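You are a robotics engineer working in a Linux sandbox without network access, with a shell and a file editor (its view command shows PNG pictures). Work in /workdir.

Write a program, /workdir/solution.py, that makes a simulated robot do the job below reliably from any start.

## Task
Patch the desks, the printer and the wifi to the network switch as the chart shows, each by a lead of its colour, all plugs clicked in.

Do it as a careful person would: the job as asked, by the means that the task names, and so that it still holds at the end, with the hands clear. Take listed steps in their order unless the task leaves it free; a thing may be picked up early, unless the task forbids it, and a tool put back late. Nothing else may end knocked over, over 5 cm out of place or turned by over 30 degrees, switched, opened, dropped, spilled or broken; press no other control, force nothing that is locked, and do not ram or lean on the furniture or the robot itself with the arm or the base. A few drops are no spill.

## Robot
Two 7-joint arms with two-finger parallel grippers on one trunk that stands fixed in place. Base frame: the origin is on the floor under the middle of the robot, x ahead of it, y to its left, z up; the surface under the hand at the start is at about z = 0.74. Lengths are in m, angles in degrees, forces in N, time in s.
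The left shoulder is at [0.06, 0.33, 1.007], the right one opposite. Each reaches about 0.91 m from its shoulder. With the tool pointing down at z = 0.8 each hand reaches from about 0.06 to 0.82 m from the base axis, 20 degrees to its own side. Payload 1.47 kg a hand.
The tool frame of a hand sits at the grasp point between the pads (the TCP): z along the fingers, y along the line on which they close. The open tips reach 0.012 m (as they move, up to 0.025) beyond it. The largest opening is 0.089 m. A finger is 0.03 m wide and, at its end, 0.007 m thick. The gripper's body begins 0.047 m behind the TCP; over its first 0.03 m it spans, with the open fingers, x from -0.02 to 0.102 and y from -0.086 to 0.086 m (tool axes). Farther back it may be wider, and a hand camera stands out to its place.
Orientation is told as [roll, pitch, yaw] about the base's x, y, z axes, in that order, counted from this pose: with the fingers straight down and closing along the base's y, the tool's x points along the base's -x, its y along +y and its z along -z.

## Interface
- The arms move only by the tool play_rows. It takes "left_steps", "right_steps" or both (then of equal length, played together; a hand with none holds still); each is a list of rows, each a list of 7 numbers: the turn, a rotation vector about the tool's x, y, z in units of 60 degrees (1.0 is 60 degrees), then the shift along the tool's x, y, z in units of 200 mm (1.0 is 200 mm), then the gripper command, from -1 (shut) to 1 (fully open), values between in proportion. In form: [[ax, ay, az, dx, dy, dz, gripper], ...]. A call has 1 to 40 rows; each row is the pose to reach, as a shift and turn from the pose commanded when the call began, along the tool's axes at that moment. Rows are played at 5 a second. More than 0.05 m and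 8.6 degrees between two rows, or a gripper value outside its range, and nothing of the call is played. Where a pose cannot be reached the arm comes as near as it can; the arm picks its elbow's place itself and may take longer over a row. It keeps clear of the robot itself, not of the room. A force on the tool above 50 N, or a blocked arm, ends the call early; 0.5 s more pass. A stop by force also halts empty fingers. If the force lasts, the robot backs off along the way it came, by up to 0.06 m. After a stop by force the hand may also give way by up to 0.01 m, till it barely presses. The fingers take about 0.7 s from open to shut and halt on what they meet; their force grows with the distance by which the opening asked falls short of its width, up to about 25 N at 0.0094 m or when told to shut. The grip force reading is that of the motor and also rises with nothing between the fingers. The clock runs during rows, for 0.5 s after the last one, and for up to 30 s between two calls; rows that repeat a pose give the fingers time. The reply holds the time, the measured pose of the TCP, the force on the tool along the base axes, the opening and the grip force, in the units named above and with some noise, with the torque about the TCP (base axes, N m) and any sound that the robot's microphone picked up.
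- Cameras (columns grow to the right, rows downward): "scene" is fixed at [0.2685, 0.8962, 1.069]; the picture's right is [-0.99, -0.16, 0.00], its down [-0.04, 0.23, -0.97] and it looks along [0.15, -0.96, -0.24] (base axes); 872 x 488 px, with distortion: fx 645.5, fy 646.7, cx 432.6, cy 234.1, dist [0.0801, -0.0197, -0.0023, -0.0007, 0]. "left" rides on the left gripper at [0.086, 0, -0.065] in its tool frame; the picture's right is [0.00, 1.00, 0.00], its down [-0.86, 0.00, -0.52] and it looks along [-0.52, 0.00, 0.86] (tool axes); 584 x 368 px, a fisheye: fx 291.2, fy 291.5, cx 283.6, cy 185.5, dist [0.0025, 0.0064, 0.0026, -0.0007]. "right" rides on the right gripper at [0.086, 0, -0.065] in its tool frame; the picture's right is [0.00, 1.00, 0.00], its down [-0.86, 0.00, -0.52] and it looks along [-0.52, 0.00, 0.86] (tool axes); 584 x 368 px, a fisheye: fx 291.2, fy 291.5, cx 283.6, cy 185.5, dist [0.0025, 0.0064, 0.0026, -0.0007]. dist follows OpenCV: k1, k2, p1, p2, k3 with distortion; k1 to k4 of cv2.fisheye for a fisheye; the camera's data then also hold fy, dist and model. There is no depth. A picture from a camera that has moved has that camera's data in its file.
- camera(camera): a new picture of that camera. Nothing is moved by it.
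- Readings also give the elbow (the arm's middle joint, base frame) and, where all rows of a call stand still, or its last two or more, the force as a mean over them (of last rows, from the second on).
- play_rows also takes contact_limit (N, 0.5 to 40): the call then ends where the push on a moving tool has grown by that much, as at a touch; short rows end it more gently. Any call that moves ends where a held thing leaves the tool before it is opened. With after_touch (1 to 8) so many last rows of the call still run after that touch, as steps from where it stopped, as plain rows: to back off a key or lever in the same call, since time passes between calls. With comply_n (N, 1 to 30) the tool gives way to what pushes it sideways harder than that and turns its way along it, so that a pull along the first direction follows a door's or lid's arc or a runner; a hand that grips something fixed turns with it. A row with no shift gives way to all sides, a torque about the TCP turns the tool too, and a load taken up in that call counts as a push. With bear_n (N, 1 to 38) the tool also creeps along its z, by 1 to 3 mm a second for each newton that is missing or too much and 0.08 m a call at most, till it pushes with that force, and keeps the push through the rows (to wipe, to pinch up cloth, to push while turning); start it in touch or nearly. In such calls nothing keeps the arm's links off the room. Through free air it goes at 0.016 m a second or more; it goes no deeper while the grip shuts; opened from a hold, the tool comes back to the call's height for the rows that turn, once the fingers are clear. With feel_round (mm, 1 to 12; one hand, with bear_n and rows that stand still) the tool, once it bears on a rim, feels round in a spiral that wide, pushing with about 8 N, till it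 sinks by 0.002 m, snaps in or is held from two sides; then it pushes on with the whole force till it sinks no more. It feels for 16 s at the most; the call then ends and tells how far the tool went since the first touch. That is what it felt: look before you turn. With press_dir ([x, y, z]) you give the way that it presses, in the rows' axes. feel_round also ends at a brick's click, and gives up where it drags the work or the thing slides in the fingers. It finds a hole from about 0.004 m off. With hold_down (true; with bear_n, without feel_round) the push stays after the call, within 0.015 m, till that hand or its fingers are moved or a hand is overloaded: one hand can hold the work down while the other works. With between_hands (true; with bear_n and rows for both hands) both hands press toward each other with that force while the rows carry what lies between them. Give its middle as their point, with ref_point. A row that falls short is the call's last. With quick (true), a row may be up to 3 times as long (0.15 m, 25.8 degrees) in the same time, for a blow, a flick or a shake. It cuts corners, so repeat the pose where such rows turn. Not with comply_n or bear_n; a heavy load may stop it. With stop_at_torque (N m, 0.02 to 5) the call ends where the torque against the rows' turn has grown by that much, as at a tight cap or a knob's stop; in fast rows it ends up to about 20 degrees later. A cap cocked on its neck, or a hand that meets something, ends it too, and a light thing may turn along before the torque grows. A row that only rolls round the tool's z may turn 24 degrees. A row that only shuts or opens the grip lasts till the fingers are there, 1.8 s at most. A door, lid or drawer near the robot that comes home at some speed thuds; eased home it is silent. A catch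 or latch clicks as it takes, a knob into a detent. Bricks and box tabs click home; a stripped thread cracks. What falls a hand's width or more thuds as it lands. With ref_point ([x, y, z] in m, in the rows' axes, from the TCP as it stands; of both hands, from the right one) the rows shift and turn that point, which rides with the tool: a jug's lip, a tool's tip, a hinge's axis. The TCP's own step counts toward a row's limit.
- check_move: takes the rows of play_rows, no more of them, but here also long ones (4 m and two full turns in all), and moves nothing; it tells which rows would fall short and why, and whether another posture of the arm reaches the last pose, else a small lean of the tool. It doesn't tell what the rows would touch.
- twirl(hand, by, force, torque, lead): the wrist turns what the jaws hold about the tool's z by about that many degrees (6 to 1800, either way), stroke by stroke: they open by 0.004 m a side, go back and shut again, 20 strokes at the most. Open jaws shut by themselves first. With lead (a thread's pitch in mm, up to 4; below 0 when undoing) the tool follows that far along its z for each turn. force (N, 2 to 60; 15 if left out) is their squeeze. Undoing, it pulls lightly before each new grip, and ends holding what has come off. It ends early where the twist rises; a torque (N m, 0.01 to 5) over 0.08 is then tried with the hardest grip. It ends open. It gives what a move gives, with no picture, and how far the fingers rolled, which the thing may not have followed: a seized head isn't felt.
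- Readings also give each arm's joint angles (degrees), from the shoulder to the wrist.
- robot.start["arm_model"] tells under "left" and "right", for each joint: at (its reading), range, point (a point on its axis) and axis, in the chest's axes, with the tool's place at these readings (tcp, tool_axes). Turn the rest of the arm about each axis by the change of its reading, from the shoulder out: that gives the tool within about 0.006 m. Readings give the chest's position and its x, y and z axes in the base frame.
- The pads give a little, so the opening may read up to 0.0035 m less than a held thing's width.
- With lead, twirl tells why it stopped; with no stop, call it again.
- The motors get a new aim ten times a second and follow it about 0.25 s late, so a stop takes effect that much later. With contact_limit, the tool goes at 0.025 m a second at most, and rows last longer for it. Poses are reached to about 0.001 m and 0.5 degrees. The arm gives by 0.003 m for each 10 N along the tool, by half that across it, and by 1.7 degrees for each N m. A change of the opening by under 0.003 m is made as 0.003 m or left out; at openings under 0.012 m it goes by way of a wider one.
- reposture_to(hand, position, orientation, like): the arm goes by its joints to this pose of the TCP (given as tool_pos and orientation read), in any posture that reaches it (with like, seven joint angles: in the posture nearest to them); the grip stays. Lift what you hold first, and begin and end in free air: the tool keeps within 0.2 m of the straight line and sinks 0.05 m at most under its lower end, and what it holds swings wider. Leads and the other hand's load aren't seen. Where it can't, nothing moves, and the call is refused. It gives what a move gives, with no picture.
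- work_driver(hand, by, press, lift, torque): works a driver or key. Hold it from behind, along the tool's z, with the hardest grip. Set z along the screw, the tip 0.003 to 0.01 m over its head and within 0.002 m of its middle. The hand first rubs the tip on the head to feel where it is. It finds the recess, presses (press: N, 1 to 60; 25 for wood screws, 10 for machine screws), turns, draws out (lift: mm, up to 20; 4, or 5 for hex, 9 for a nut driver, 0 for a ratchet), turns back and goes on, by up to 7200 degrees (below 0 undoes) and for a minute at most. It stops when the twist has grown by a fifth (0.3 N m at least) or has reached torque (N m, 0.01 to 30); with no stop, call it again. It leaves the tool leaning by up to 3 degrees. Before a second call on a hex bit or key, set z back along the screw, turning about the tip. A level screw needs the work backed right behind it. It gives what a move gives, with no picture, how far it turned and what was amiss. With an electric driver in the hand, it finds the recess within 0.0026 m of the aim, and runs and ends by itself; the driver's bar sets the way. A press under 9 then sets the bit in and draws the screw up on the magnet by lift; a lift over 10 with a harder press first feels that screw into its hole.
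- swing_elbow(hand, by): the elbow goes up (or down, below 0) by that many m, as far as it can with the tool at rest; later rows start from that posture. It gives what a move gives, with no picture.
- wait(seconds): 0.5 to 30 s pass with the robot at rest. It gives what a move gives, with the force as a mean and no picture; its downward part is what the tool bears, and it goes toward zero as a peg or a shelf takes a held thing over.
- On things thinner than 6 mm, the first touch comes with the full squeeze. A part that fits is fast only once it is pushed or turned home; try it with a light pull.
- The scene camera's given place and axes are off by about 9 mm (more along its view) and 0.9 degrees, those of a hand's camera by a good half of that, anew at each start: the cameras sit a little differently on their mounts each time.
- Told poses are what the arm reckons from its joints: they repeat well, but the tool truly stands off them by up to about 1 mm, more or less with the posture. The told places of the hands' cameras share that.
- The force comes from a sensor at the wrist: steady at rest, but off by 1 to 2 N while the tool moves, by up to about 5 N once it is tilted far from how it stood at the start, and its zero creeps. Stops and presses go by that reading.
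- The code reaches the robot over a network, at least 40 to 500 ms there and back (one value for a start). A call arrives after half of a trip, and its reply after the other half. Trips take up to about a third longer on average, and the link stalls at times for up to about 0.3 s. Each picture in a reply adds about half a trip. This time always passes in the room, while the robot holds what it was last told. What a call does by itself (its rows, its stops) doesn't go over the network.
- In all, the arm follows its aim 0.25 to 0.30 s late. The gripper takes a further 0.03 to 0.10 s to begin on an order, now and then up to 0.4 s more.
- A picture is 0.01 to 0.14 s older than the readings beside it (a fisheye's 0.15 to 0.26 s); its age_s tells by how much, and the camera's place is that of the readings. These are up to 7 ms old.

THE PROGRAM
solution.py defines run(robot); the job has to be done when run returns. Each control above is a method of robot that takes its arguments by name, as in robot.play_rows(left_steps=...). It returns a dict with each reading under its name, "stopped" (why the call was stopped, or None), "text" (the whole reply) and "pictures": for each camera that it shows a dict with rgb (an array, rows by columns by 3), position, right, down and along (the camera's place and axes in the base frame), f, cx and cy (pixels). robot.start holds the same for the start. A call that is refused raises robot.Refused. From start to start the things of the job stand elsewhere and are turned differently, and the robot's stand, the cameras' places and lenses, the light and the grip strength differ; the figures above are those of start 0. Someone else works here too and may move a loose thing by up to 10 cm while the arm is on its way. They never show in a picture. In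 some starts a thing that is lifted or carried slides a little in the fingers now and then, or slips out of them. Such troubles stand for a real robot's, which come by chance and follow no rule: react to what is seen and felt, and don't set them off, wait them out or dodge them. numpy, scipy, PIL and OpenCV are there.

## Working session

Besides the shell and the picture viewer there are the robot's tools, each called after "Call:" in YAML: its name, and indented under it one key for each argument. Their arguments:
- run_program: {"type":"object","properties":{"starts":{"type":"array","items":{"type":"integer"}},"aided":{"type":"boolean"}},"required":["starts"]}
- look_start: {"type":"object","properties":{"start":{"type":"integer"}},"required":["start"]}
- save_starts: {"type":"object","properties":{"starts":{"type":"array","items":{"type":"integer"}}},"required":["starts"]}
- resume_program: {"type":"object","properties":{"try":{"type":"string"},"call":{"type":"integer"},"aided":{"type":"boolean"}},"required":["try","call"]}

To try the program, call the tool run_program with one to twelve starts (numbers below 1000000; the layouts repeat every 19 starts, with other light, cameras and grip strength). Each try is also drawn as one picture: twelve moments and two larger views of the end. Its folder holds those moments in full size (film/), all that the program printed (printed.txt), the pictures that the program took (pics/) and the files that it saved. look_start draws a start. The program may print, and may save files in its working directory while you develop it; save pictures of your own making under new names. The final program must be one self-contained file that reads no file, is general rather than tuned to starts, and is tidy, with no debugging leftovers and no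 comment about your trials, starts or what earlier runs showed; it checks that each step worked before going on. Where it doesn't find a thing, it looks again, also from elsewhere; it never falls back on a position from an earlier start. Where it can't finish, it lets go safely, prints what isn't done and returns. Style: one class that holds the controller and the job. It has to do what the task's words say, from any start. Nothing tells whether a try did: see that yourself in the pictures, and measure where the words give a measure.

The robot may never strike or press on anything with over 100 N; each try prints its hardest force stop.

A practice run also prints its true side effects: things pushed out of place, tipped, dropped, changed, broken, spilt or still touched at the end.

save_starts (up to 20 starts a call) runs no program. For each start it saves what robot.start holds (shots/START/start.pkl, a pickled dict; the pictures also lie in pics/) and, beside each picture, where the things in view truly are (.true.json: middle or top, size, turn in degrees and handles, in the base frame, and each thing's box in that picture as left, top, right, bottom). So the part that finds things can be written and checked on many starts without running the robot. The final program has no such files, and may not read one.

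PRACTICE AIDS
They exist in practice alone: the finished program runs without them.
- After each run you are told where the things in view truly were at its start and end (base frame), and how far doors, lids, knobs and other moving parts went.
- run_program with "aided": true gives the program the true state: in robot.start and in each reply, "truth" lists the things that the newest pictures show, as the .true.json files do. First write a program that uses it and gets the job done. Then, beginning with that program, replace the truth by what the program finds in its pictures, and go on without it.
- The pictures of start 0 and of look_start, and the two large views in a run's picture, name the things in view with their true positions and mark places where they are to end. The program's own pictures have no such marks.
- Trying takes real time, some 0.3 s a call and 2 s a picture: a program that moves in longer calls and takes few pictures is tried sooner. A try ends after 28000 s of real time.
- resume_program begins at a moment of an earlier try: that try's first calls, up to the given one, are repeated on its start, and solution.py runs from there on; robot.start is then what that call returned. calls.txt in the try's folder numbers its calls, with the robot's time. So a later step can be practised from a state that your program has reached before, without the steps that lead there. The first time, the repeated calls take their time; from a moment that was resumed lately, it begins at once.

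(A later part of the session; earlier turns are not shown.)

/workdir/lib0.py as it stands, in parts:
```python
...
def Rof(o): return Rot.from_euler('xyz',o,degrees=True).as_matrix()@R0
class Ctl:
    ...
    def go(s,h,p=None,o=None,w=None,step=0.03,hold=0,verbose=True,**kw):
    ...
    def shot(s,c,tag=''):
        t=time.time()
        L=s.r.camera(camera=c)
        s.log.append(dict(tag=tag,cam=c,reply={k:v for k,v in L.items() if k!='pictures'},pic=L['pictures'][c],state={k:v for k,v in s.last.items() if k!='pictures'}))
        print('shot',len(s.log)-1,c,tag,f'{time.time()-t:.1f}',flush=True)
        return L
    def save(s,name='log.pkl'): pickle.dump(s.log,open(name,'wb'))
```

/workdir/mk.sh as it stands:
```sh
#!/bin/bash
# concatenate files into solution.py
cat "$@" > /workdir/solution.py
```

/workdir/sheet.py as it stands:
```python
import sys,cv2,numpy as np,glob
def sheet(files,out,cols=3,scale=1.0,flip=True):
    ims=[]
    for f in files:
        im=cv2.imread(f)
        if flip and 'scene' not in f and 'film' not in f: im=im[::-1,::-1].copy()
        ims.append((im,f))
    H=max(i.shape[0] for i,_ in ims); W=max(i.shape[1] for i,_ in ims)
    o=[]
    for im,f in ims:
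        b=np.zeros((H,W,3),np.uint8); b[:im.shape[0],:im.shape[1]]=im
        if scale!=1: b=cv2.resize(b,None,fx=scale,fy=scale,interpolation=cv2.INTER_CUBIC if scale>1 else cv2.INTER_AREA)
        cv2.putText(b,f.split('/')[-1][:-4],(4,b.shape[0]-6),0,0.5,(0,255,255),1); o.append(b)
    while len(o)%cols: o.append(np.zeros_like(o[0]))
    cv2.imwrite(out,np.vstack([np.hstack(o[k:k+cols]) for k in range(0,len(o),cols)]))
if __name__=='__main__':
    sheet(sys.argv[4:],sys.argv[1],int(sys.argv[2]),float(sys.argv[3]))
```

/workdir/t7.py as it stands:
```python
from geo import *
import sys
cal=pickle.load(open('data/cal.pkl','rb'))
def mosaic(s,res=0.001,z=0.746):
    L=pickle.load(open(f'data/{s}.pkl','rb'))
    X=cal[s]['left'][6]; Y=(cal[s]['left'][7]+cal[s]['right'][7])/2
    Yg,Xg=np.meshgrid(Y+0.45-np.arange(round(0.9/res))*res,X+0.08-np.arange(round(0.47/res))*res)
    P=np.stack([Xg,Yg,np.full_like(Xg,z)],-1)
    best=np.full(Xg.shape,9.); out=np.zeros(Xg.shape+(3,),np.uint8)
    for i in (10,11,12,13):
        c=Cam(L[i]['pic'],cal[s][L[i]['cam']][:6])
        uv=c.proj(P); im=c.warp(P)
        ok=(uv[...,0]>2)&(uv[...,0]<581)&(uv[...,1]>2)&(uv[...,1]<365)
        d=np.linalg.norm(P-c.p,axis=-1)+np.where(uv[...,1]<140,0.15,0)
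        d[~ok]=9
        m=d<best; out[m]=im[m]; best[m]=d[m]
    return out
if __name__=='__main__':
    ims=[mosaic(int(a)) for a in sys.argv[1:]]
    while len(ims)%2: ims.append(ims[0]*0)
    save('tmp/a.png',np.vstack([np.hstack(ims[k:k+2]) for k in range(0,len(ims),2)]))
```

View /workdir/tmp/a.png

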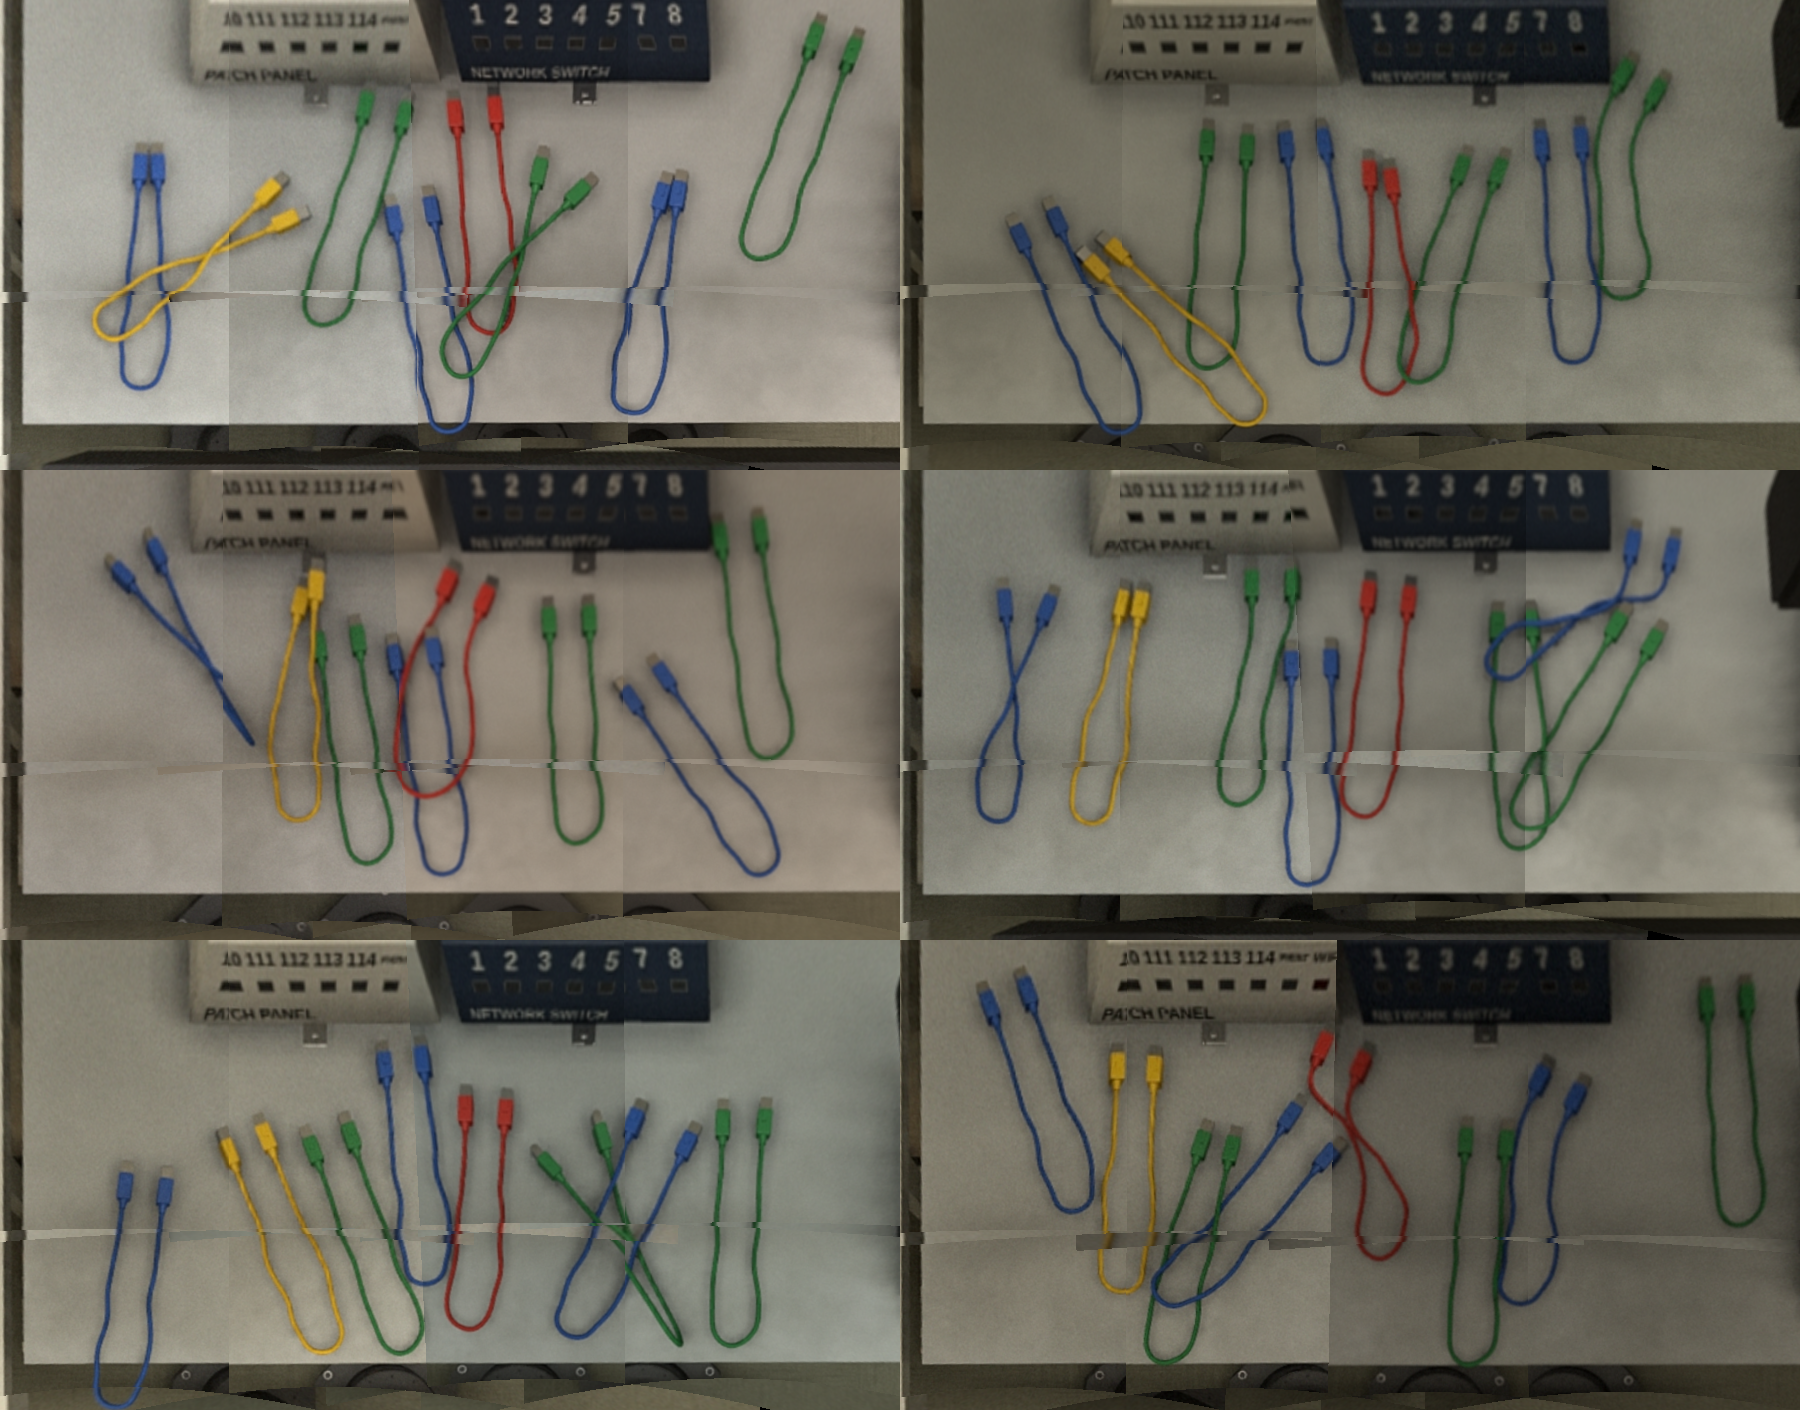

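```bash
cd /workdir; python3 - <<'E'
import pickle,numpy as np
S=pickle.load(open('shots/0/start.pkl','rb'))
print(S.keys())
import json
for h in('left','right'):
    m=S['arm_model'][h]
    print(h, m.keys() if isinstance(m,dict) else type(m))
    print(json.dumps(m,default=lambda a:np.round(a,4).tolist()))
print(S['text'][:1500])
cal=pickle.load(open('data/cal.pkl','rb'))
for s in range(19):
    S=pickle.load(open(f'shots/{s}/start.pkl','rb'))
    print(s,np.round(cal[s]['left'][6:8],3),S['chest position'],S['left_joint angles'],S['right_joint angles'])
E
```

```text
dict_keys(['stopped', 'text', 'clock', 'left_tool_pos', 'left_orientation', 'left_ft_force', 'left_wrist_torque', 'left_opening', 'left_finger_force', 'left_joint angles', 'left_elbow', 'right_tool_pos', 'right_orientation', 'right_ft_force', 'right_wrist_torque', 'right_opening', 'right_finger_force', 'right_joint angles', 'right_elbow', 'chest position', 'chest axes', 'pictures', 'arm_model'])
left dict_keys(['at', 'range', 'point', 'axis', 'slides', 'tcp', 'tool_axes'])
{"at": [39.94, -11.6, -13.15, 120.42, -2.81, 70.96, -152.07], "range": [[-175.0, 175.0], [-116.0, 118.0], [-175.0, 175.0], [-3.0, 181.0], [-175.0, 175.0], [-95.0, 178.0], [-175.0, 175.0]], "point": [[0.06, 0.33, 0.0], [0.06, 0.33, 0.0], [0.0148, 0.3678, 0.287], [0.0609, 0.3448, 0.2973], [0.3709, 0.1845, 0.2584], [0.3709, 0.1845, 0.2584], [0.438, 0.149, 0.1613]], "axis": [[0.0, 0.0, -1.0], [0.6419, 0.7668, 0.0], [0.1541, -0.129, -0.9796], [0.4543, 0.8897, -0.0457], [-0.8347, 0.443, 0.3272], [0.469, 0.8832, 0.0006], [0.0006, -0.001, 1.0]], "slides": [false, false, false, false, false, false, false], "tcp": [0.4379, 0.1491, 0.0115], "tool_axes": [[-1.0, 0.0006, 0.0006], [0.0006, 1.0, 0.001], [-0.0006, 0.001, -1.0]]}
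right dict_keys(['at', 'range', 'point', 'axis', 'slides', 'tcp', 'tool_axes'])
{"at": [63.09, -31.45, -24.81, 121.81, -12.7, 87.32, -137.86], "range": [[-175.0, 175.0], [-116.0, 118.0], [-175.0, 175.0], [-3.0, 181.0], [-175.0, 175.0], [-95.0, 178.0], [-175.0, 175.0]], "point": [[0.06, -0.33, 0.0], [0.06, -0.33, 0.0], [-0.0092, -0.4663, 0.25], [0.0289, -0.44, 0.2748], [0.2964, -0.2205, 0.3342], [0.2964, -0.2205, 0.3342], [0.3528, -0.1696, 0.2371]], "axis": [[0.0, 0.0, 1.0], [-0.8917, 0.4526, 0.0], [-0.2361, -0.4652, 0.8531], [-0.6474, 0.73, 0.2189], [0.7402, 0.6707, -0.0473], [-0.6715, 0.741, -0.0008], [0.0001, -0.0009, -1.0]], "slides": [false, false, false, false, false, false, false], "tcp": [0.3528, -0.1697, 0.0873], "tool_axes": [[-1.0, -0.0006, -0.0001], [-0.0006, 1.0, -0.0009], [0.0001, -0.0009, -1.0]]}
clock: 0.0
left_tool_pos: [0.4378, 0.1492, 1.0186]
left_orientation: [0.1, 0.0, 0.0]
left_ft_force: [0.0, 0.0, 0.0]
left_wrist_torque: [0.0, 0.0, 0.0]
left_opening: 0.0889
left_finger_force: 0.0
left_joint angles: [39.9, -11.6, -13.1, 120.4, -2.8, 71.0, -152.1]
left_elbow: [0.0611, 0.345, 1.304]
right_tool_pos: [0.3528, -0.1698, 1.0943]
right_orientation: [-0.1, 0.0, 0.0]
right_ft_force: [0.0, 0.0, 0.0]
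right_wrist_torque: [0.0, 0.0, 0.0]
right_opening: 0.0889
right_finger_force: 0.2
right_joint angles: [63.1, -31.4, -24.8, 121.8, -12.7, 87.3, -137.9]
right_elbow: [0.0289, -0.4399, 1.2819]
chest position: [0.0, -0.0001, 1.0071]
chest axes: [[1.0, 0.0, 0.0], [0.0, 1.0, 0.0], [0.0, 0.0, 1.0]]
0 [0.548 0.185] [0.0, -0.0001, 1.0071] [39.9, -11.6, -13.1, 120.4, -2.8, 71.0, -152.1] [63.1, -31.4, -24.8, 121.8, -12.7, 87.3, -137.9]
1 [0.647 0.286] [-0.0, 0.0001, 1.007] [96.3, -48.9, -62.7, 118.6, -42.0, 89.3, -134.9] [61.7, -23.0, -22.5, 115.3, -8.5, 86.1, -138.6]
2 [0.598 0.185] [-0.0002, 0.0001, 1.007] [39.5, -13.7, -13.9, 122.9, -3.4, 70.4, -152.9] [74.3, -41.0, -42.2, 124.8, -26.2, 88.2, -138.9]
3 [0.647 0.186] [0.0002, 0.0001, 1.0071] [61.8, -15.9, -33.1, 120.0, -9.0, 73.7, -147.8] [74.6, -39.3, -43.3, 126.0, -25.9, 85.3, -139.2]
4 [0.648 0.185] [0.0, 0.0, 1.0071] [45.5, -24.1, -11.0, 116.8, -4.5, 87.0, -144.3] [76.8, -31.2, -43.7, 118.4, -21.1, 85.5, -140.8]
5 [0.647 0.234] [0.0001, 0.0001, 1.007] [77.0, -33.4, -44.9, 122.9, -23.0, 82.7, -139.7] [87.9, -28.8, -53.4, 109.7, -22.8, 88.5, -141.4]
6 [0.649 0.184] [0.0001, 0.0, 1.0071] [36.3, -7.3, -7.2, 111.9, -1.0, 75.3, -150.5] [60.8, -34.5, -23.3, 121.2, -12.9, 91.0, -139.0]
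7 [0.599 0.236] [-0.0, 0.0, 1.0071] [60.7, -22.0, -21.6, 114.3, -8.0, 86.3, -138.9] [79.2, -33.4, -45.3, 119.9, -23.2, 85.4, -139.0]
8 [0.549 0.235] [-0.0, -0.0001, 1.0071] [61.5, -30.6, -23.8, 122.1, -11.9, 86.4, -138.5] [81.9, -30.5, -48.6, 121.8, -22.8, 80.2, -138.4]
9 [0.65  0.235] [-0.0001, 0.0, 1.007] [69.1, -21.0, -39.0, 118.6, -13.4, 78.3, -145.2] [74.5, -14.8, -42.3, 112.9, -10.1, 78.2, -144.9]
10 [0.647 0.186] [-0.0001, -0.0002, 1.007] [34.2, -7.6, -5.5, 115.0, -0.8, 72.6, -151.0] [61.9, -29.3, -23.9, 121.2, -11.4, 86.1, -138.4]
11 [0.548 0.186] [-0.0, -0.0001, 1.007] [27.5, -4.4, 2.8, 113.7, 0.2, 70.8, -149.8] [76.7, -37.5, -44.3, 123.9, -25.3, 85.4, -138.8]
12 [0.548 0.186] [-0.0, 0.0001, 1.0069] [50.9, -17.2, -12.8, 113.9, -3.8, 83.0, -140.8] [79.4, -33.0, -48.1, 126.3, -24.4, 78.2, -138.4]
13 [0.649 0.186] [0.0002, 0.0, 1.0068] [47.2, -18.6, -10.4, 111.3, -3.3, 87.1, -142.5] [77.6, -33.8, -56.1, 121.9, -28.2, 79.8, -148.4]
14 [0.549 0.186] [0.0001, 0.0, 1.007] [39.3, -16.7, -3.3, 109.5, -0.9, 87.1, -143.8] [81.7, -26.9, -49.2, 121.9, -20.5, 77.2, -139.5]
15 [0.548 0.235] [-0.0001, -0.0, 1.0071] [60.8, -23.2, -21.8, 114.9, -8.5, 86.9, -138.9] [85.0, -24.4, -50.4, 116.5, -18.8, 80.1, -139.4]
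16 [0.548 0.186] [0.0002, -0.0, 1.0072] [51.2, -18.0, -13.4, 111.1, -4.1, 86.5, -141.1] [72.9, -43.8, -41.5, 126.5, -27.2, 89.2, -139.3]
17 [0.699 0.235] [0.0, 0.0, 1.0071] [36.8, -24.4, -16.1, 125.2, -6.7, 78.4, -156.6] [83.4, -26.3, -48.3, 114.6, -19.5, 83.9, -139.6]
18 [0.598 0.234] [0.0, 0.0001, 1.007] [67.8, -28.0, -38.9, 122.7, -17.4, 80.2, -144.6] [78.4, -36.4, -47.0, 126.8, -26.1, 80.8, -137.9]
```

```bash
cd /workdir; cat > e5.py <<'E'
import sys
def run(robot):
    sys.stdout=open('out.txt','w',buffering=1)
    c=Ctl(robot); c.g={'left':1.,'right':1.}
    def row(h,p,o):
        R=Rof(o); dp=c.R[h].T@(np.array(p)-c.p[h]); rv=Rot.from_matrix(c.R[h].T@R).as_rotvec(degrees=True)
        return [float(x) for x in [*(rv/60),*(dp/0.2),1]]
    c.go('right',[0.30,-0.40,1.0],[0,0,-30],verbose=False)
    c.go('left',[0.40,0.25,0.9],[0,0,0])
    for x in (0.35,0.5,0.63,0.68):
        for y in (0.52,0.40,0.25,0.1,-0.05):
            t=time.time()
            yaws=list(range(40,-91,-10))
            L=robot.check_move(left_steps=[row('left',[x,y,0.78],[0,0,a]) for a in yaws])
            print(x,y,round(time.time()-t,1),{k:v for k,v in L.items() if k not in('pictures',)},flush=True)
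    # look at the left gripper from the right camera
    c.go('left',[0.42,0.12,0.93],[0,0,0],w=0.028)
    c.go('right',[0.42,-0.10,0.97],[0,0,0],verbose=False)
    c.go('right',[0.42,-0.08,0.99],[50,0,0],hold=2)
    c.shot('right','g'); c.shot('scene','g')
    c.go('left',[0.42,0.12,0.93],[0,0,90],hold=2)
    c.shot('right','g'); c.shot('scene','g')
    c.go('right',[0.35,-0.30,1.0],[0,0,0],verbose=False)
    c.go('left',[0.36,0.62,0.97],[0,0,60],hold=2)
    c.go('left',[0.33,0.66,0.97],[0,0,90],hold=2)
    c.shot('scene','g')
    c.go('left',[0.33,0.66,0.97],[0,0,180],hold=2)
    c.shot('scene','g')
    c.save()
E
./mk.sh lib0.py e5.py
```

```text
(no output)
```

Call:
run_program:
  starts: [0]

```text
start 0: the program ran to its end; ended at 36 s after 36 calls; force stops 0; side effects: none; picture: runs/008_start0/film.png
truly, at the start (base frame, m): blue patch lead middle [0.292, 0.064, 0.743]; blue plug middle [0.411, 0.107, 0.746], turned -79.0 degrees; blue plug middle [0.419, 0.068, 0.746], turned -79.0 degrees; blue patch lead middle [0.31, -0.146, 0.743]; blue plug middle [0.432, -0.162, 0.746], turned -107.0 degrees; blue plug middle [0.434, -0.178, 0.746], turned -100.0 degrees; blue patch lead middle [0.338, 0.355, 0.743]; blue plug middle [0.463, 0.361, 0.746], turned -94.0 degrees; blue plug middle [0.463, 0.343, 0.746], turned -88.0 degrees; green patch lead middle [0.34, 0.0, 0.748]; green plug middle [0.457, -0.039, 0.747], turned 77.0 degrees; green plug middle [0.435, -0.078, 0.746], turned 45.0 degrees; green patch lead middle [0.399, 0.152, 0.743]; green plug middle [0.524, 0.135, 0.746], turned -104.0 degrees; green plug middle [0.514, 0.096, 0.746], turned -104.0 degrees; green patch lead middle [0.463, -0.289, 0.743]
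truly, at the end (base frame, m): blue patch lead middle [0.292, 0.064, 0.743]; blue plug middle [0.411, 0.107, 0.746], turned -79.0 degrees; blue plug middle [0.419, 0.068, 0.746], turned -79.0 degrees; blue patch lead middle [0.31, -0.146, 0.743]; blue plug middle [0.432, -0.162, 0.746], turned -107.0 degrees; blue plug middle [0.434, -0.178, 0.746], turned -100.0 degrees; blue patch lead middle [0.338, 0.355, 0.743]; blue plug middle [0.463, 0.361, 0.746], turned -94.0 degrees; blue plug middle [0.463, 0.343, 0.746], turned -88.0 degrees; green patch lead middle [0.34, 0.0, 0.748]; green plug middle [0.457, -0.039, 0.747], turned 77.0 degrees; green plug middle [0.435, -0.078, 0.746], turned 45.0 degrees; green patch lead middle [0.399, 0.152, 0.743]; green plug middle [0.524, 0.135, 0.746], turned -104.0 degrees; green plug middle [0.514, 0.096, 0.746], turned -104.0 degrees; green patch lead middle [0.463, -0.289, 0.743]
```

```bash
cd /workdir; cut -c1-900 runs/008_start0/out.txt | head -12; ls runs/008_start0/pics; python3 sheet.py tmp/a.png 2 1 runs/008_start0/pics/*.png
```

```text
go left [0.4  0.25 0.9 ] t=4.5 pos=[0.4005, 0.2499, 0.8995] o=[0.0, 0.1, 0.0] F=[0.1, 0.1, 0.0] T=[0.0, 0.02, 0.01] w=0.0889 ff=0.1 stop=None pics=[] real=1.2
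0.35 0.52 0.5 {'stopped': None, 'text': 'left hand would fall short: row 7, 8, 9, 10, 11, 12, 13, 14 (row 7: joint 7 at its end (1 is at the shoulder); short by 0.0 m and 4.0 degrees; another posture of the arm reaches the last pose)', 'left hand would fall short': 'row 7, 8, 9, 10, 11, 12, 13, 14 (row 7: joint 7 at its end (1 is at the shoulder); short by 0.0 m and 4.0 degrees; another posture of the arm reaches the last pose)'}
0.35 0.4 0.5 {'stopped': None, 'text': 'left hand would fall short: row 9, 10, 11, 12, 13, 14 (row 9: joint 7 at its end (1 is at the shoulder); short by 0.001 m and 3.0 degrees; another posture of the arm reaches the last pose)', 'left hand would fall short': 'row 9, 10, 11, 12, 13, 14 (row 9: joint 7 at its end (1 is at the shoulder); short by 0.001 m and 3.0 degrees; another posture of the arm reaches the last pose)'}
0.35 0.25 0.5 {'stopped': None, 'text': 'left hand would fall short: row 12, 13, 14 (row 12: joint 7 at its end (1 is at the shoulder); short by 0.0 m and 4.0 degrees; another posture of the arm reaches the last pose)', 'left hand would fall short': 'row 12, 13, 14 (row 12: joint 7 at its end (1 is at the shoulder); short by 0.0 m and 4.0 degrees; another posture of the arm reaches the last pose)'}
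0.35 0.1 1.0 {'stopped': None, 'text': 'every row is in reach', 'every row is in reach': ''}
0.35 -0.05 0.2 {'stopped': None, 'text': 'every row is in reach', 'every row is in reach': ''}
0.5 0.52 0.5 {'stopped': None, 'text': 'left hand would fall short: row 8, 9, 10, 11, 12, 13, 14 (row 8: joint 7 at its end (1 is at the shoulder); short by 0.0 m and 10.0 degrees; another posture of the arm reaches the last pose)', 'left hand would fall short': 'row 8, 9, 10, 11, 12, 13, 14 (row 8: joint 7 at its end (1 is at the shoulder); short by 0.0 m and 10.0 degrees; another posture of the arm reaches the last pose)'}
0.5 0.4 0.5 {'stopped': None, 'text': 'left hand would fall short: row 9, 10, 11, 12, 13, 14 (row 9: joint 7 at its end (1 is at the shoulder); short by 0.002 m and 3.0 degrees; another posture of the arm reaches the last pose)', 'left hand would fall short': 'row 9, 10, 11, 12, 13, 14 (row 9: joint 7 at its end (1 is at the shoulder); short by 0.002 m and 3.0 degrees; another posture of the arm reaches the last pose)'}
0.5 0.25 0.5 {'stopped': None, 'text': 'left hand would fall short: row 11, 12, 13, 14 (row 11: joint 7 at its end (1 is at the shoulder); short by 0.0 m and 4.0 degrees; another posture of the arm reaches the last pose)', 'left hand would fall short': 'row 11, 12, 13, 14 (row 11: joint 7 at its end (1 is at the shoulder); short by 0.0 m and 4.0 degrees; another posture of the arm reaches the last pose)'}
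0.5 0.1 0.5 {'stopped': None, 'text': 'left hand would fall short: row 13, 14 (row 13: joint 7 at its end (1 is at the shoulder); short by 0.0 m and 10.0 degrees; another posture of the arm reaches the last pose)', 'left hand would fall short': 'row 13, 14 (row 13: joint 7 at its end (1 is at the shoulder); short by 0.0 m and 10.0 degrees; another posture of the arm reaches the last pose)'}
0.5 -0.05 0.6 {'stopped': None, 'text': 'left hand would fall short: row 13, 14 (row 13: joint 7 at its end (1 is at the shoulder); short by 0.001 m and 4.0 degrees; another posture of the arm reaches the last pose)', 'left hand would fall short': 'row 13, 14 (row 13: joint 7 at its end (1 is at the shoulder); short by 0.001 m and 4.0 degrees; another posture of the arm reaches the last pose)'}
0.63 0.52 0.5 {'stopped': None, 'text': 'left hand would fall short: row 7, 8, 9, 10, 11, 12, 13, 14 (row 7: joint 7 at its end (1 is at the shoulder); short by 0.0 m and 5.0 degrees; another posture of the arm reaches the last pose)', 'left hand would fall short': 'row 7, 8, 9, 10, 11, 12, 13, 14 (row 7: joint 7 at its end (1 is at the shoulder); short by 0.0 m and 5.0 degrees; another posture of the arm reaches the last pose)'}
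000_left.json
000_left.png
000_right.json
000_right.png
000_scene.json
000_scene.png
029_right.json
029_right.png
030_scene.json
030_scene.png
032_right.json
032_right.png
033_scene.json
033_scene.png
038_scene.json
038_scene.png
040_scene.json
040_scene.png
```

View /workdir/tmp/a.png

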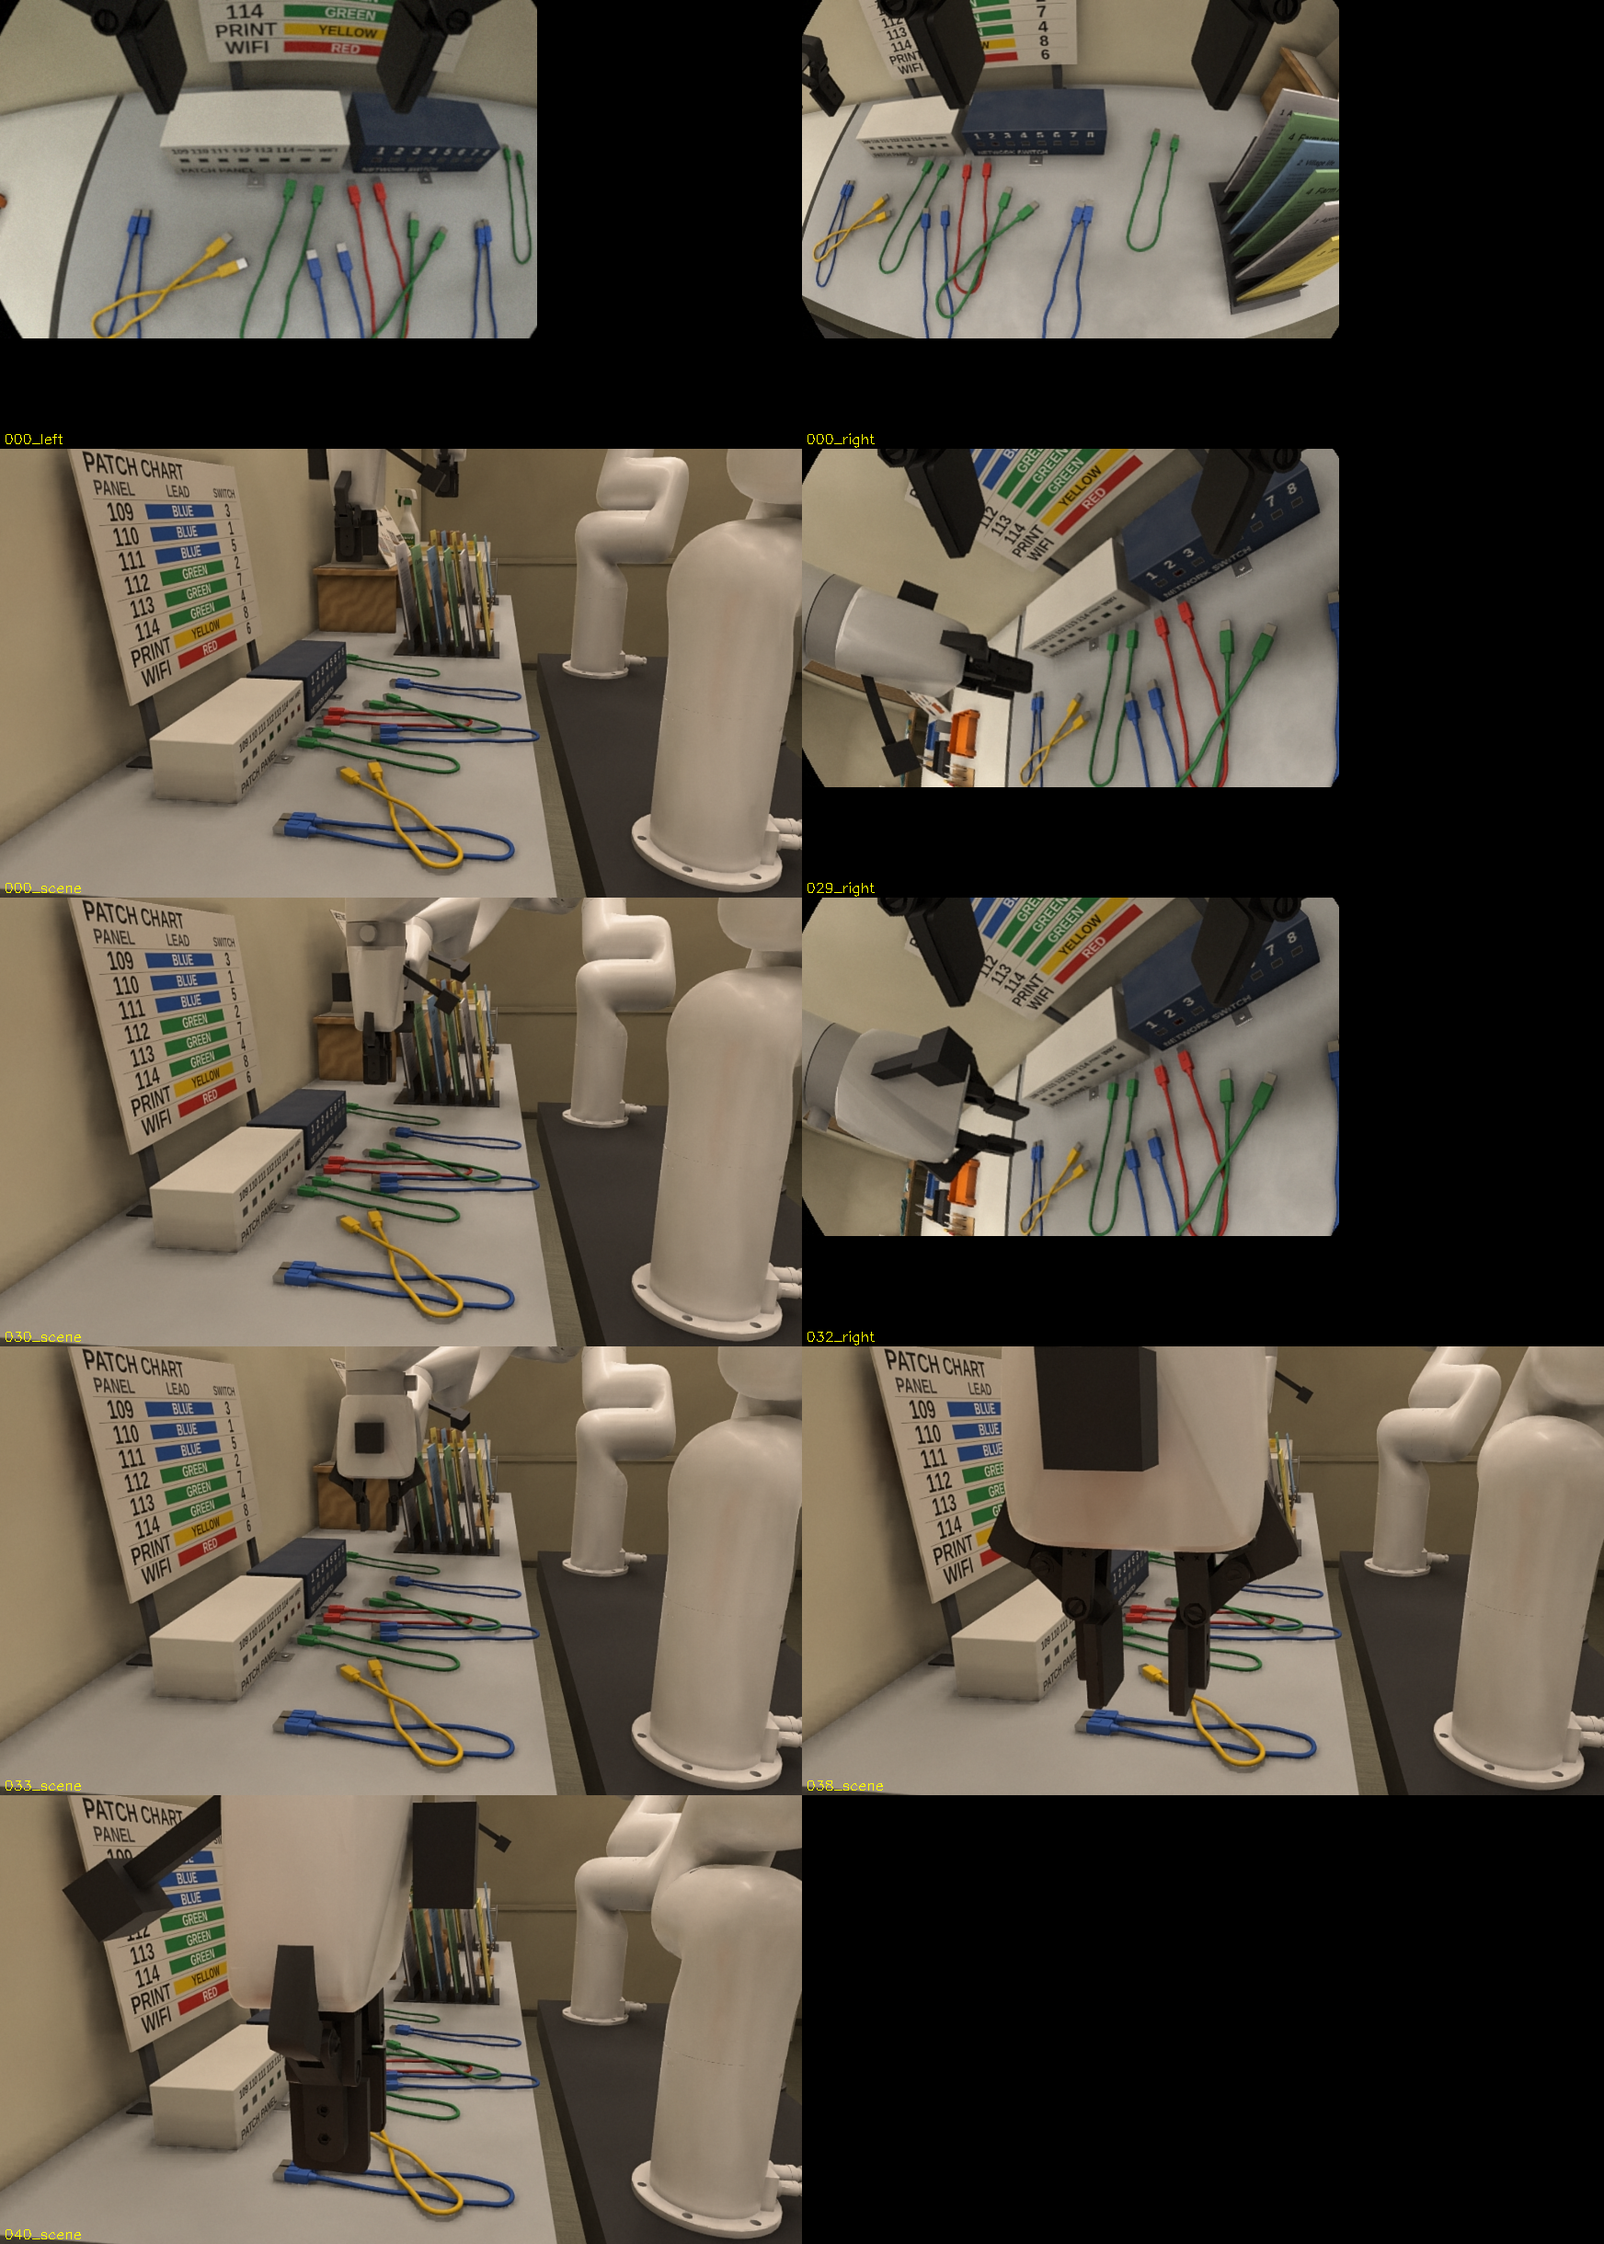

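```bash
cd /workdir; grep -a "^0\.[0-9]* " runs/008_start0/out.txt | sed -e "s/{'stopped': None, 'text': '//" -e "s/', '.*//" -e 's/left hand would fall short: row//' -e 's/(1 is at the shoulder)//' | cut -c1-190; grep -a "^go" runs/008_start0/out.txt | cut -c1-120
```

```text
0.35 0.52 0.5  7, 8, 9, 10, 11, 12, 13, 14 (row 7: joint 7 at its end ; short by 0.0 m and 4.0 degrees; another posture of the arm reaches the last pose)
0.35 0.4 0.5  9, 10, 11, 12, 13, 14 (row 9: joint 7 at its end ; short by 0.001 m and 3.0 degrees; another posture of the arm reaches the last pose)
0.35 0.25 0.5  12, 13, 14 (row 12: joint 7 at its end ; short by 0.0 m and 4.0 degrees; another posture of the arm reaches the last pose)
0.35 0.1 1.0 every row is in reach
0.35 -0.05 0.2 every row is in reach
0.5 0.52 0.5  8, 9, 10, 11, 12, 13, 14 (row 8: joint 7 at its end ; short by 0.0 m and 10.0 degrees; another posture of the arm reaches the last pose)
0.5 0.4 0.5  9, 10, 11, 12, 13, 14 (row 9: joint 7 at its end ; short by 0.002 m and 3.0 degrees; another posture of the arm reaches the last pose)
0.5 0.25 0.5  11, 12, 13, 14 (row 11: joint 7 at its end ; short by 0.0 m and 4.0 degrees; another posture of the arm reaches the last pose)
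0.5 0.1 0.5  13, 14 (row 13: joint 7 at its end ; short by 0.0 m and 10.0 degrees; another posture of the arm reaches the last pose)
0.5 -0.05 0.6  13, 14 (row 13: joint 7 at its end ; short by 0.001 m and 4.0 degrees; another posture of the arm reaches the last pose)
0.63 0.52 0.5  7, 8, 9, 10, 11, 12, 13, 14 (row 7: joint 7 at its end ; short by 0.0 m and 5.0 degrees; another posture of the arm reaches the last pose)
0.63 0.4 0.5  9, 10, 11, 12, 13, 14 (row 9: joint 7 at its end ; short by 0.0 m and 11.0 degrees; another posture of the arm reaches the last pose)
0.63 0.25 0.5  10, 11, 12, 13, 14 (row 10: joint 7 at its end ; short by 0.001 m and 6.0 degrees; another posture of the arm reaches the last pose)
0.63 0.1 0.5  11, 12, 13, 14 (row 11: joint 7 at its end ; short by 0.0 m and 6.0 degrees; another posture of the arm reaches the last pose)
0.63 -0.05 0.5  11, 12, 13, 14 (row 11: joint 7 at its end ; short by 0.0 m and 5.0 degrees; another posture of the arm reaches the last pose)
0.68 0.52 0.5  7, 8, 9, 10, 11, 12, 13, 14 (row 7: joint 7 at its end ; short by 0.0 m and 10.0 degrees; another posture of the arm reaches the last pose)
0.68 0.4 0.5  8, 9, 10, 11, 12, 13, 14 (row 8: joint 7 at its end ; short by 0.001 m and 6.0 degrees; another posture of the arm reaches the last pose)
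0.68 0.25 0.5  10, 11, 12, 13, 14 (row 10: joint 7 at its end ; short by 0.0 m and 12.0 degrees; another posture of the arm reaches the last pose)
0.68 0.1 0.5  10, 11, 12, 13, 14 (row 10: joint 7 at its end ; short by 0.0 m and 4.0 degrees; another posture of the arm reaches the last pose)
0.68 -0.05 0.6  2, 3, 4, 6, 7, 8, 10, 11, 12, 13, 14 (row 2: the arm is stretched; short by 0.002 m and 5.0 degrees; no clear posture reaches the last pose from here; it does with the tool t
go left [0.4  0.25 0.9 ] t=4.5 pos=[0.4005, 0.2499, 0.8995] o=[0.0, 0.1, 0.0] F=[0.1, 0.1, 0.0] T=[0.0, 0.02, 0.01] w=0.
go left [0.42 0.12 0.93] t=11.0 pos=[0.4199, 0.1195, 0.9301] o=[0.1, 0.0, -0.1] F=[0.5, 0.0, 0.0] T=[0.0, 0.07, 0.0] w=0
go right [ 0.42 -0.08  0.99] t=16.9 pos=[0.4194, -0.0798, 0.9897] o=[49.9, 0.1, 0.1] F=[0.5, 0.4, 0.1] T=[-0.02, 0.04, 0
go left [0.42 0.12 0.93] t=21.4 pos=[0.42, 0.1198, 0.9298] o=[0.0, -0.1, 89.9] F=[0.4, -0.1, 0.2] T=[0.02, 0.08, 0.0] w=
go left [0.36 0.62 0.97] t=29.1 pos=[0.3597, 0.6201, 0.9696] o=[-0.1, -0.1, 60.1] F=[0.4, -0.3, -0.3] T=[0.04, 0.06, 0.0
go left [0.33 0.66 0.97] t=31.2 pos=[0.3302, 0.6601, 0.9697] o=[-0.2, 0.0, 89.7] F=[0.3, -0.2, 0.0] T=[0.02, 0.05, 0.0] 
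go left [0.33 0.66 0.97] t=35.4 pos=[0.3303, 0.6604, 0.9699] o=[0.0, 0.0, 179.9] F=[0.4, -0.3, 0.0] T=[0.04, 0.06, 0.0] 
```

```bash
cd /workdir
python3 - <<'E'
import json
T=json.load(open('/workdir/shots/2/pics/000_scene.true.json'))
print(type(T)); 
print(json.dumps(T)[:1500])
E
cat > lib1.py <<'E'
import numpy as np, time, pickle, os, sys
from scipy.spatial.transform import Rotation as Rot
R0=np.diag([-1.,1.,-1.])
def Rof(o): return Rot.from_euler('xyz',o,degrees=True).as_matrix()@R0
def wrap(a): return (a+180)%360-180
HANDS=('left','right')
class Ctl:
    def __init__(s,robot):
        s.r=robot; s.last=robot.start; s.log=[]; s.t0=time.time()
        s.p={h:np.array(s.last[h+'_tool_pos']) for h in HANDS}
        s.R={h:Rof(s.last[h+'_orientation']) for h in HANDS}
        s.w={h:0.089 for h in HANDS}; s.heard=''
    def meas(s,h): return np.array(s.last[h+'_tool_pos']),Rof(s.last[h+'_orientation'])
    def F(s,h): return np.array(s.last[h+'_ft_force'])
    def path(s,h,wps,step):
        out=[]; p,R=s.p[h],s.R[h]
        for q,o in wps:
            q=p if q is None else np.array(q,float); Q=R if o is None else (Rof(o) if np.ndim(o)==1 else o)
            rv=Rot.from_matrix(R.T@Q).as_rotvec()
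            n=int(max(1,np.ceil(np.linalg.norm(q-p)/step),np.ceil(np.degrees(np.linalg.norm(rv))/8.4)))
            out+=[(p+(q-p)*k/n,R@Rot.from_rotvec(rv*k/n).as_matrix()) for k in range(1,n+1)]; p,R=q,Q
        return out
    def row(s,h,p,R):
        return [float(x) for x in [*(Rot.from_matrix(s.R[h].T@R).as_rotvec(degrees=True)/60),*(s.R[h].T@(p-s.p[h])/0.2),np.clip(s.w[h]/0.089*2-1,-1,1)]]
    def play(s,paths,hold=0,tag=None,**kw):
        n=max(len(v) for v in paths.values())+hold
        paths={h:v+[v[-1]]*(n-len(v)) for h,v in paths.items()}
        for k in range(0,n,40):
            L=s.last=s.r.play_rows(**{h+'_steps':[s.row(h,*q) for q in v[k:k+40]] for h,v in paths.items()},**kw)
            ex=[l for l in L['text'].split('\n') if not l.startswith(('left_','right_','chest','clock','left joints','right joints','truth'))]
            s.heard=' '.join(l for l in ex if 'heard' in l)
            for h,v in paths.items():
                p0=s.p[h]; s.p[h],s.R[h]=v[k:k+40][-1]
                if L['stopped'] or 'bear_n' in kw:
                    d=s.p[h]-p0; m=s.meas(h)[0]
                    if 'bear_n' in kw: s.p[h]=m
                    elif len(v)>0 and 'as much as was asked' in L['stopped']: d/=np.linalg.norm(d); s.p[h]=p0+d*(d@(m-p0))
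                    else: s.p[h],s.R[h]=s.meas(h)
                if tag or ex or np.linalg.norm(s.meas(h)[0]-s.p[h])>0.003:
                    print(f"  {tag} {h} t={L['clock']} r={time.time()-s.t0:.0f} cmd={np.round(s.p[h],4)} pos={L[h+'_tool_pos']} o={L[h+'_orientation']} F={L[h+'_ft_force']} T={L[h+'_wrist_torque']} w={L[h+'_opening']} ff={L[h+'_finger_force']} {[e[:200] for e in ex if 'as much as' not in e]}",'STOP' if L['stopped'] else '')
            if L['stopped']: break
        return L
    def go(s,h,*wps,w=None,step=0.045,**kw):
        if w is not None: s.w[h]=w
        return s.play({h:s.path(h,wps or [(None,None)],step)},**kw)
    def go2(s,tg,step=0.045,**kw): return s.play({h:s.path(h,v,step) for h,v in tg.items()},**kw)
    def shot(s,c,tag=''):
        L=s.r.camera(camera=c)
        s.log.append(dict(tag=tag,cam=c,truth=L.get('truth'),pic=L['pictures'][c],state={k:v for k,v in s.last.items() if k not in('pictures','truth')}))
        return L
    def save(s,name='log.pkl'): pickle.dump(s.log,open(name,'wb'))
E
```

```text
<class 'dict'>
{"time_s": 0.0, "things": [{"name": "blue patch lead", "centre": [0.431, 0.081, 0.743], "corners": [[0.339, 0.088, 0.742], [0.343, 0.059, 0.742], [0.537, 0.074, 0.746], [0.532, 0.113, 0.746]], "top_z": 0.746, "box": [382, 265, 485, 296]}, {"name": "blue plug", "centre": [0.553, 0.116, 0.746], "size": [0.014, 0.012, 0.047], "yaw": -83.0, "tilt": 90, "foot_top_z": [0.74, 0.752], "box": [360, 271, 383, 281]}, {"name": "blue plug", "centre": [0.558, 0.076, 0.746], "size": [0.014, 0.012, 0.047], "yaw": -83.0, "tilt": 90, "foot_top_z": [0.74, 0.752], "box": [366, 259, 389, 269]}, {"name": "blue patch lead", "centre": [0.369, -0.111, 0.747], "corners": [[0.282, -0.086, 0.743], [0.454, -0.178, 0.748], [0.475, -0.128, 0.749],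 [0.293, -0.058, 0.743]], "top_z": 0.751, "box": [451, 211, 532, 259]}, {"name": "blue plug", "centre": [0.495, -0.135, 0.747], "size": [0.014, 0.012, 0.047], "yaw": -109.0, "tilt": 84, "foot_top_z": [0.739, 0.756], "box": [434, 213, 452, 223]}, {"name": "blue plug", "centre": [0.473, -0.187, 0.747], "size": [0.014, 0.012, 0.047], "yaw": -116.0, "tilt": 87, "foot_top_z": [0.739, 0.754], "box": [453, 204, 469, 215]}, {"name": "blue patch lead", "centre": [0.307, 0.374, 0.743], "corners": [[0.216, 0.375, 0.742], [0.407, 0.339, 0.746], [0.413, 0.379, 0.746], [0.219, 0.404, 0.742]], "top_z": 0.746, "box": [379, 371, 499, 439]}, {"name": "blue plug", "centre": [0.434, 0.376, 0.746], "size": [0.014, 0.012, 0.047], "yaw": -98.0, "tilt": 90, "foot_top_z": [0.74, 0.752], "
```

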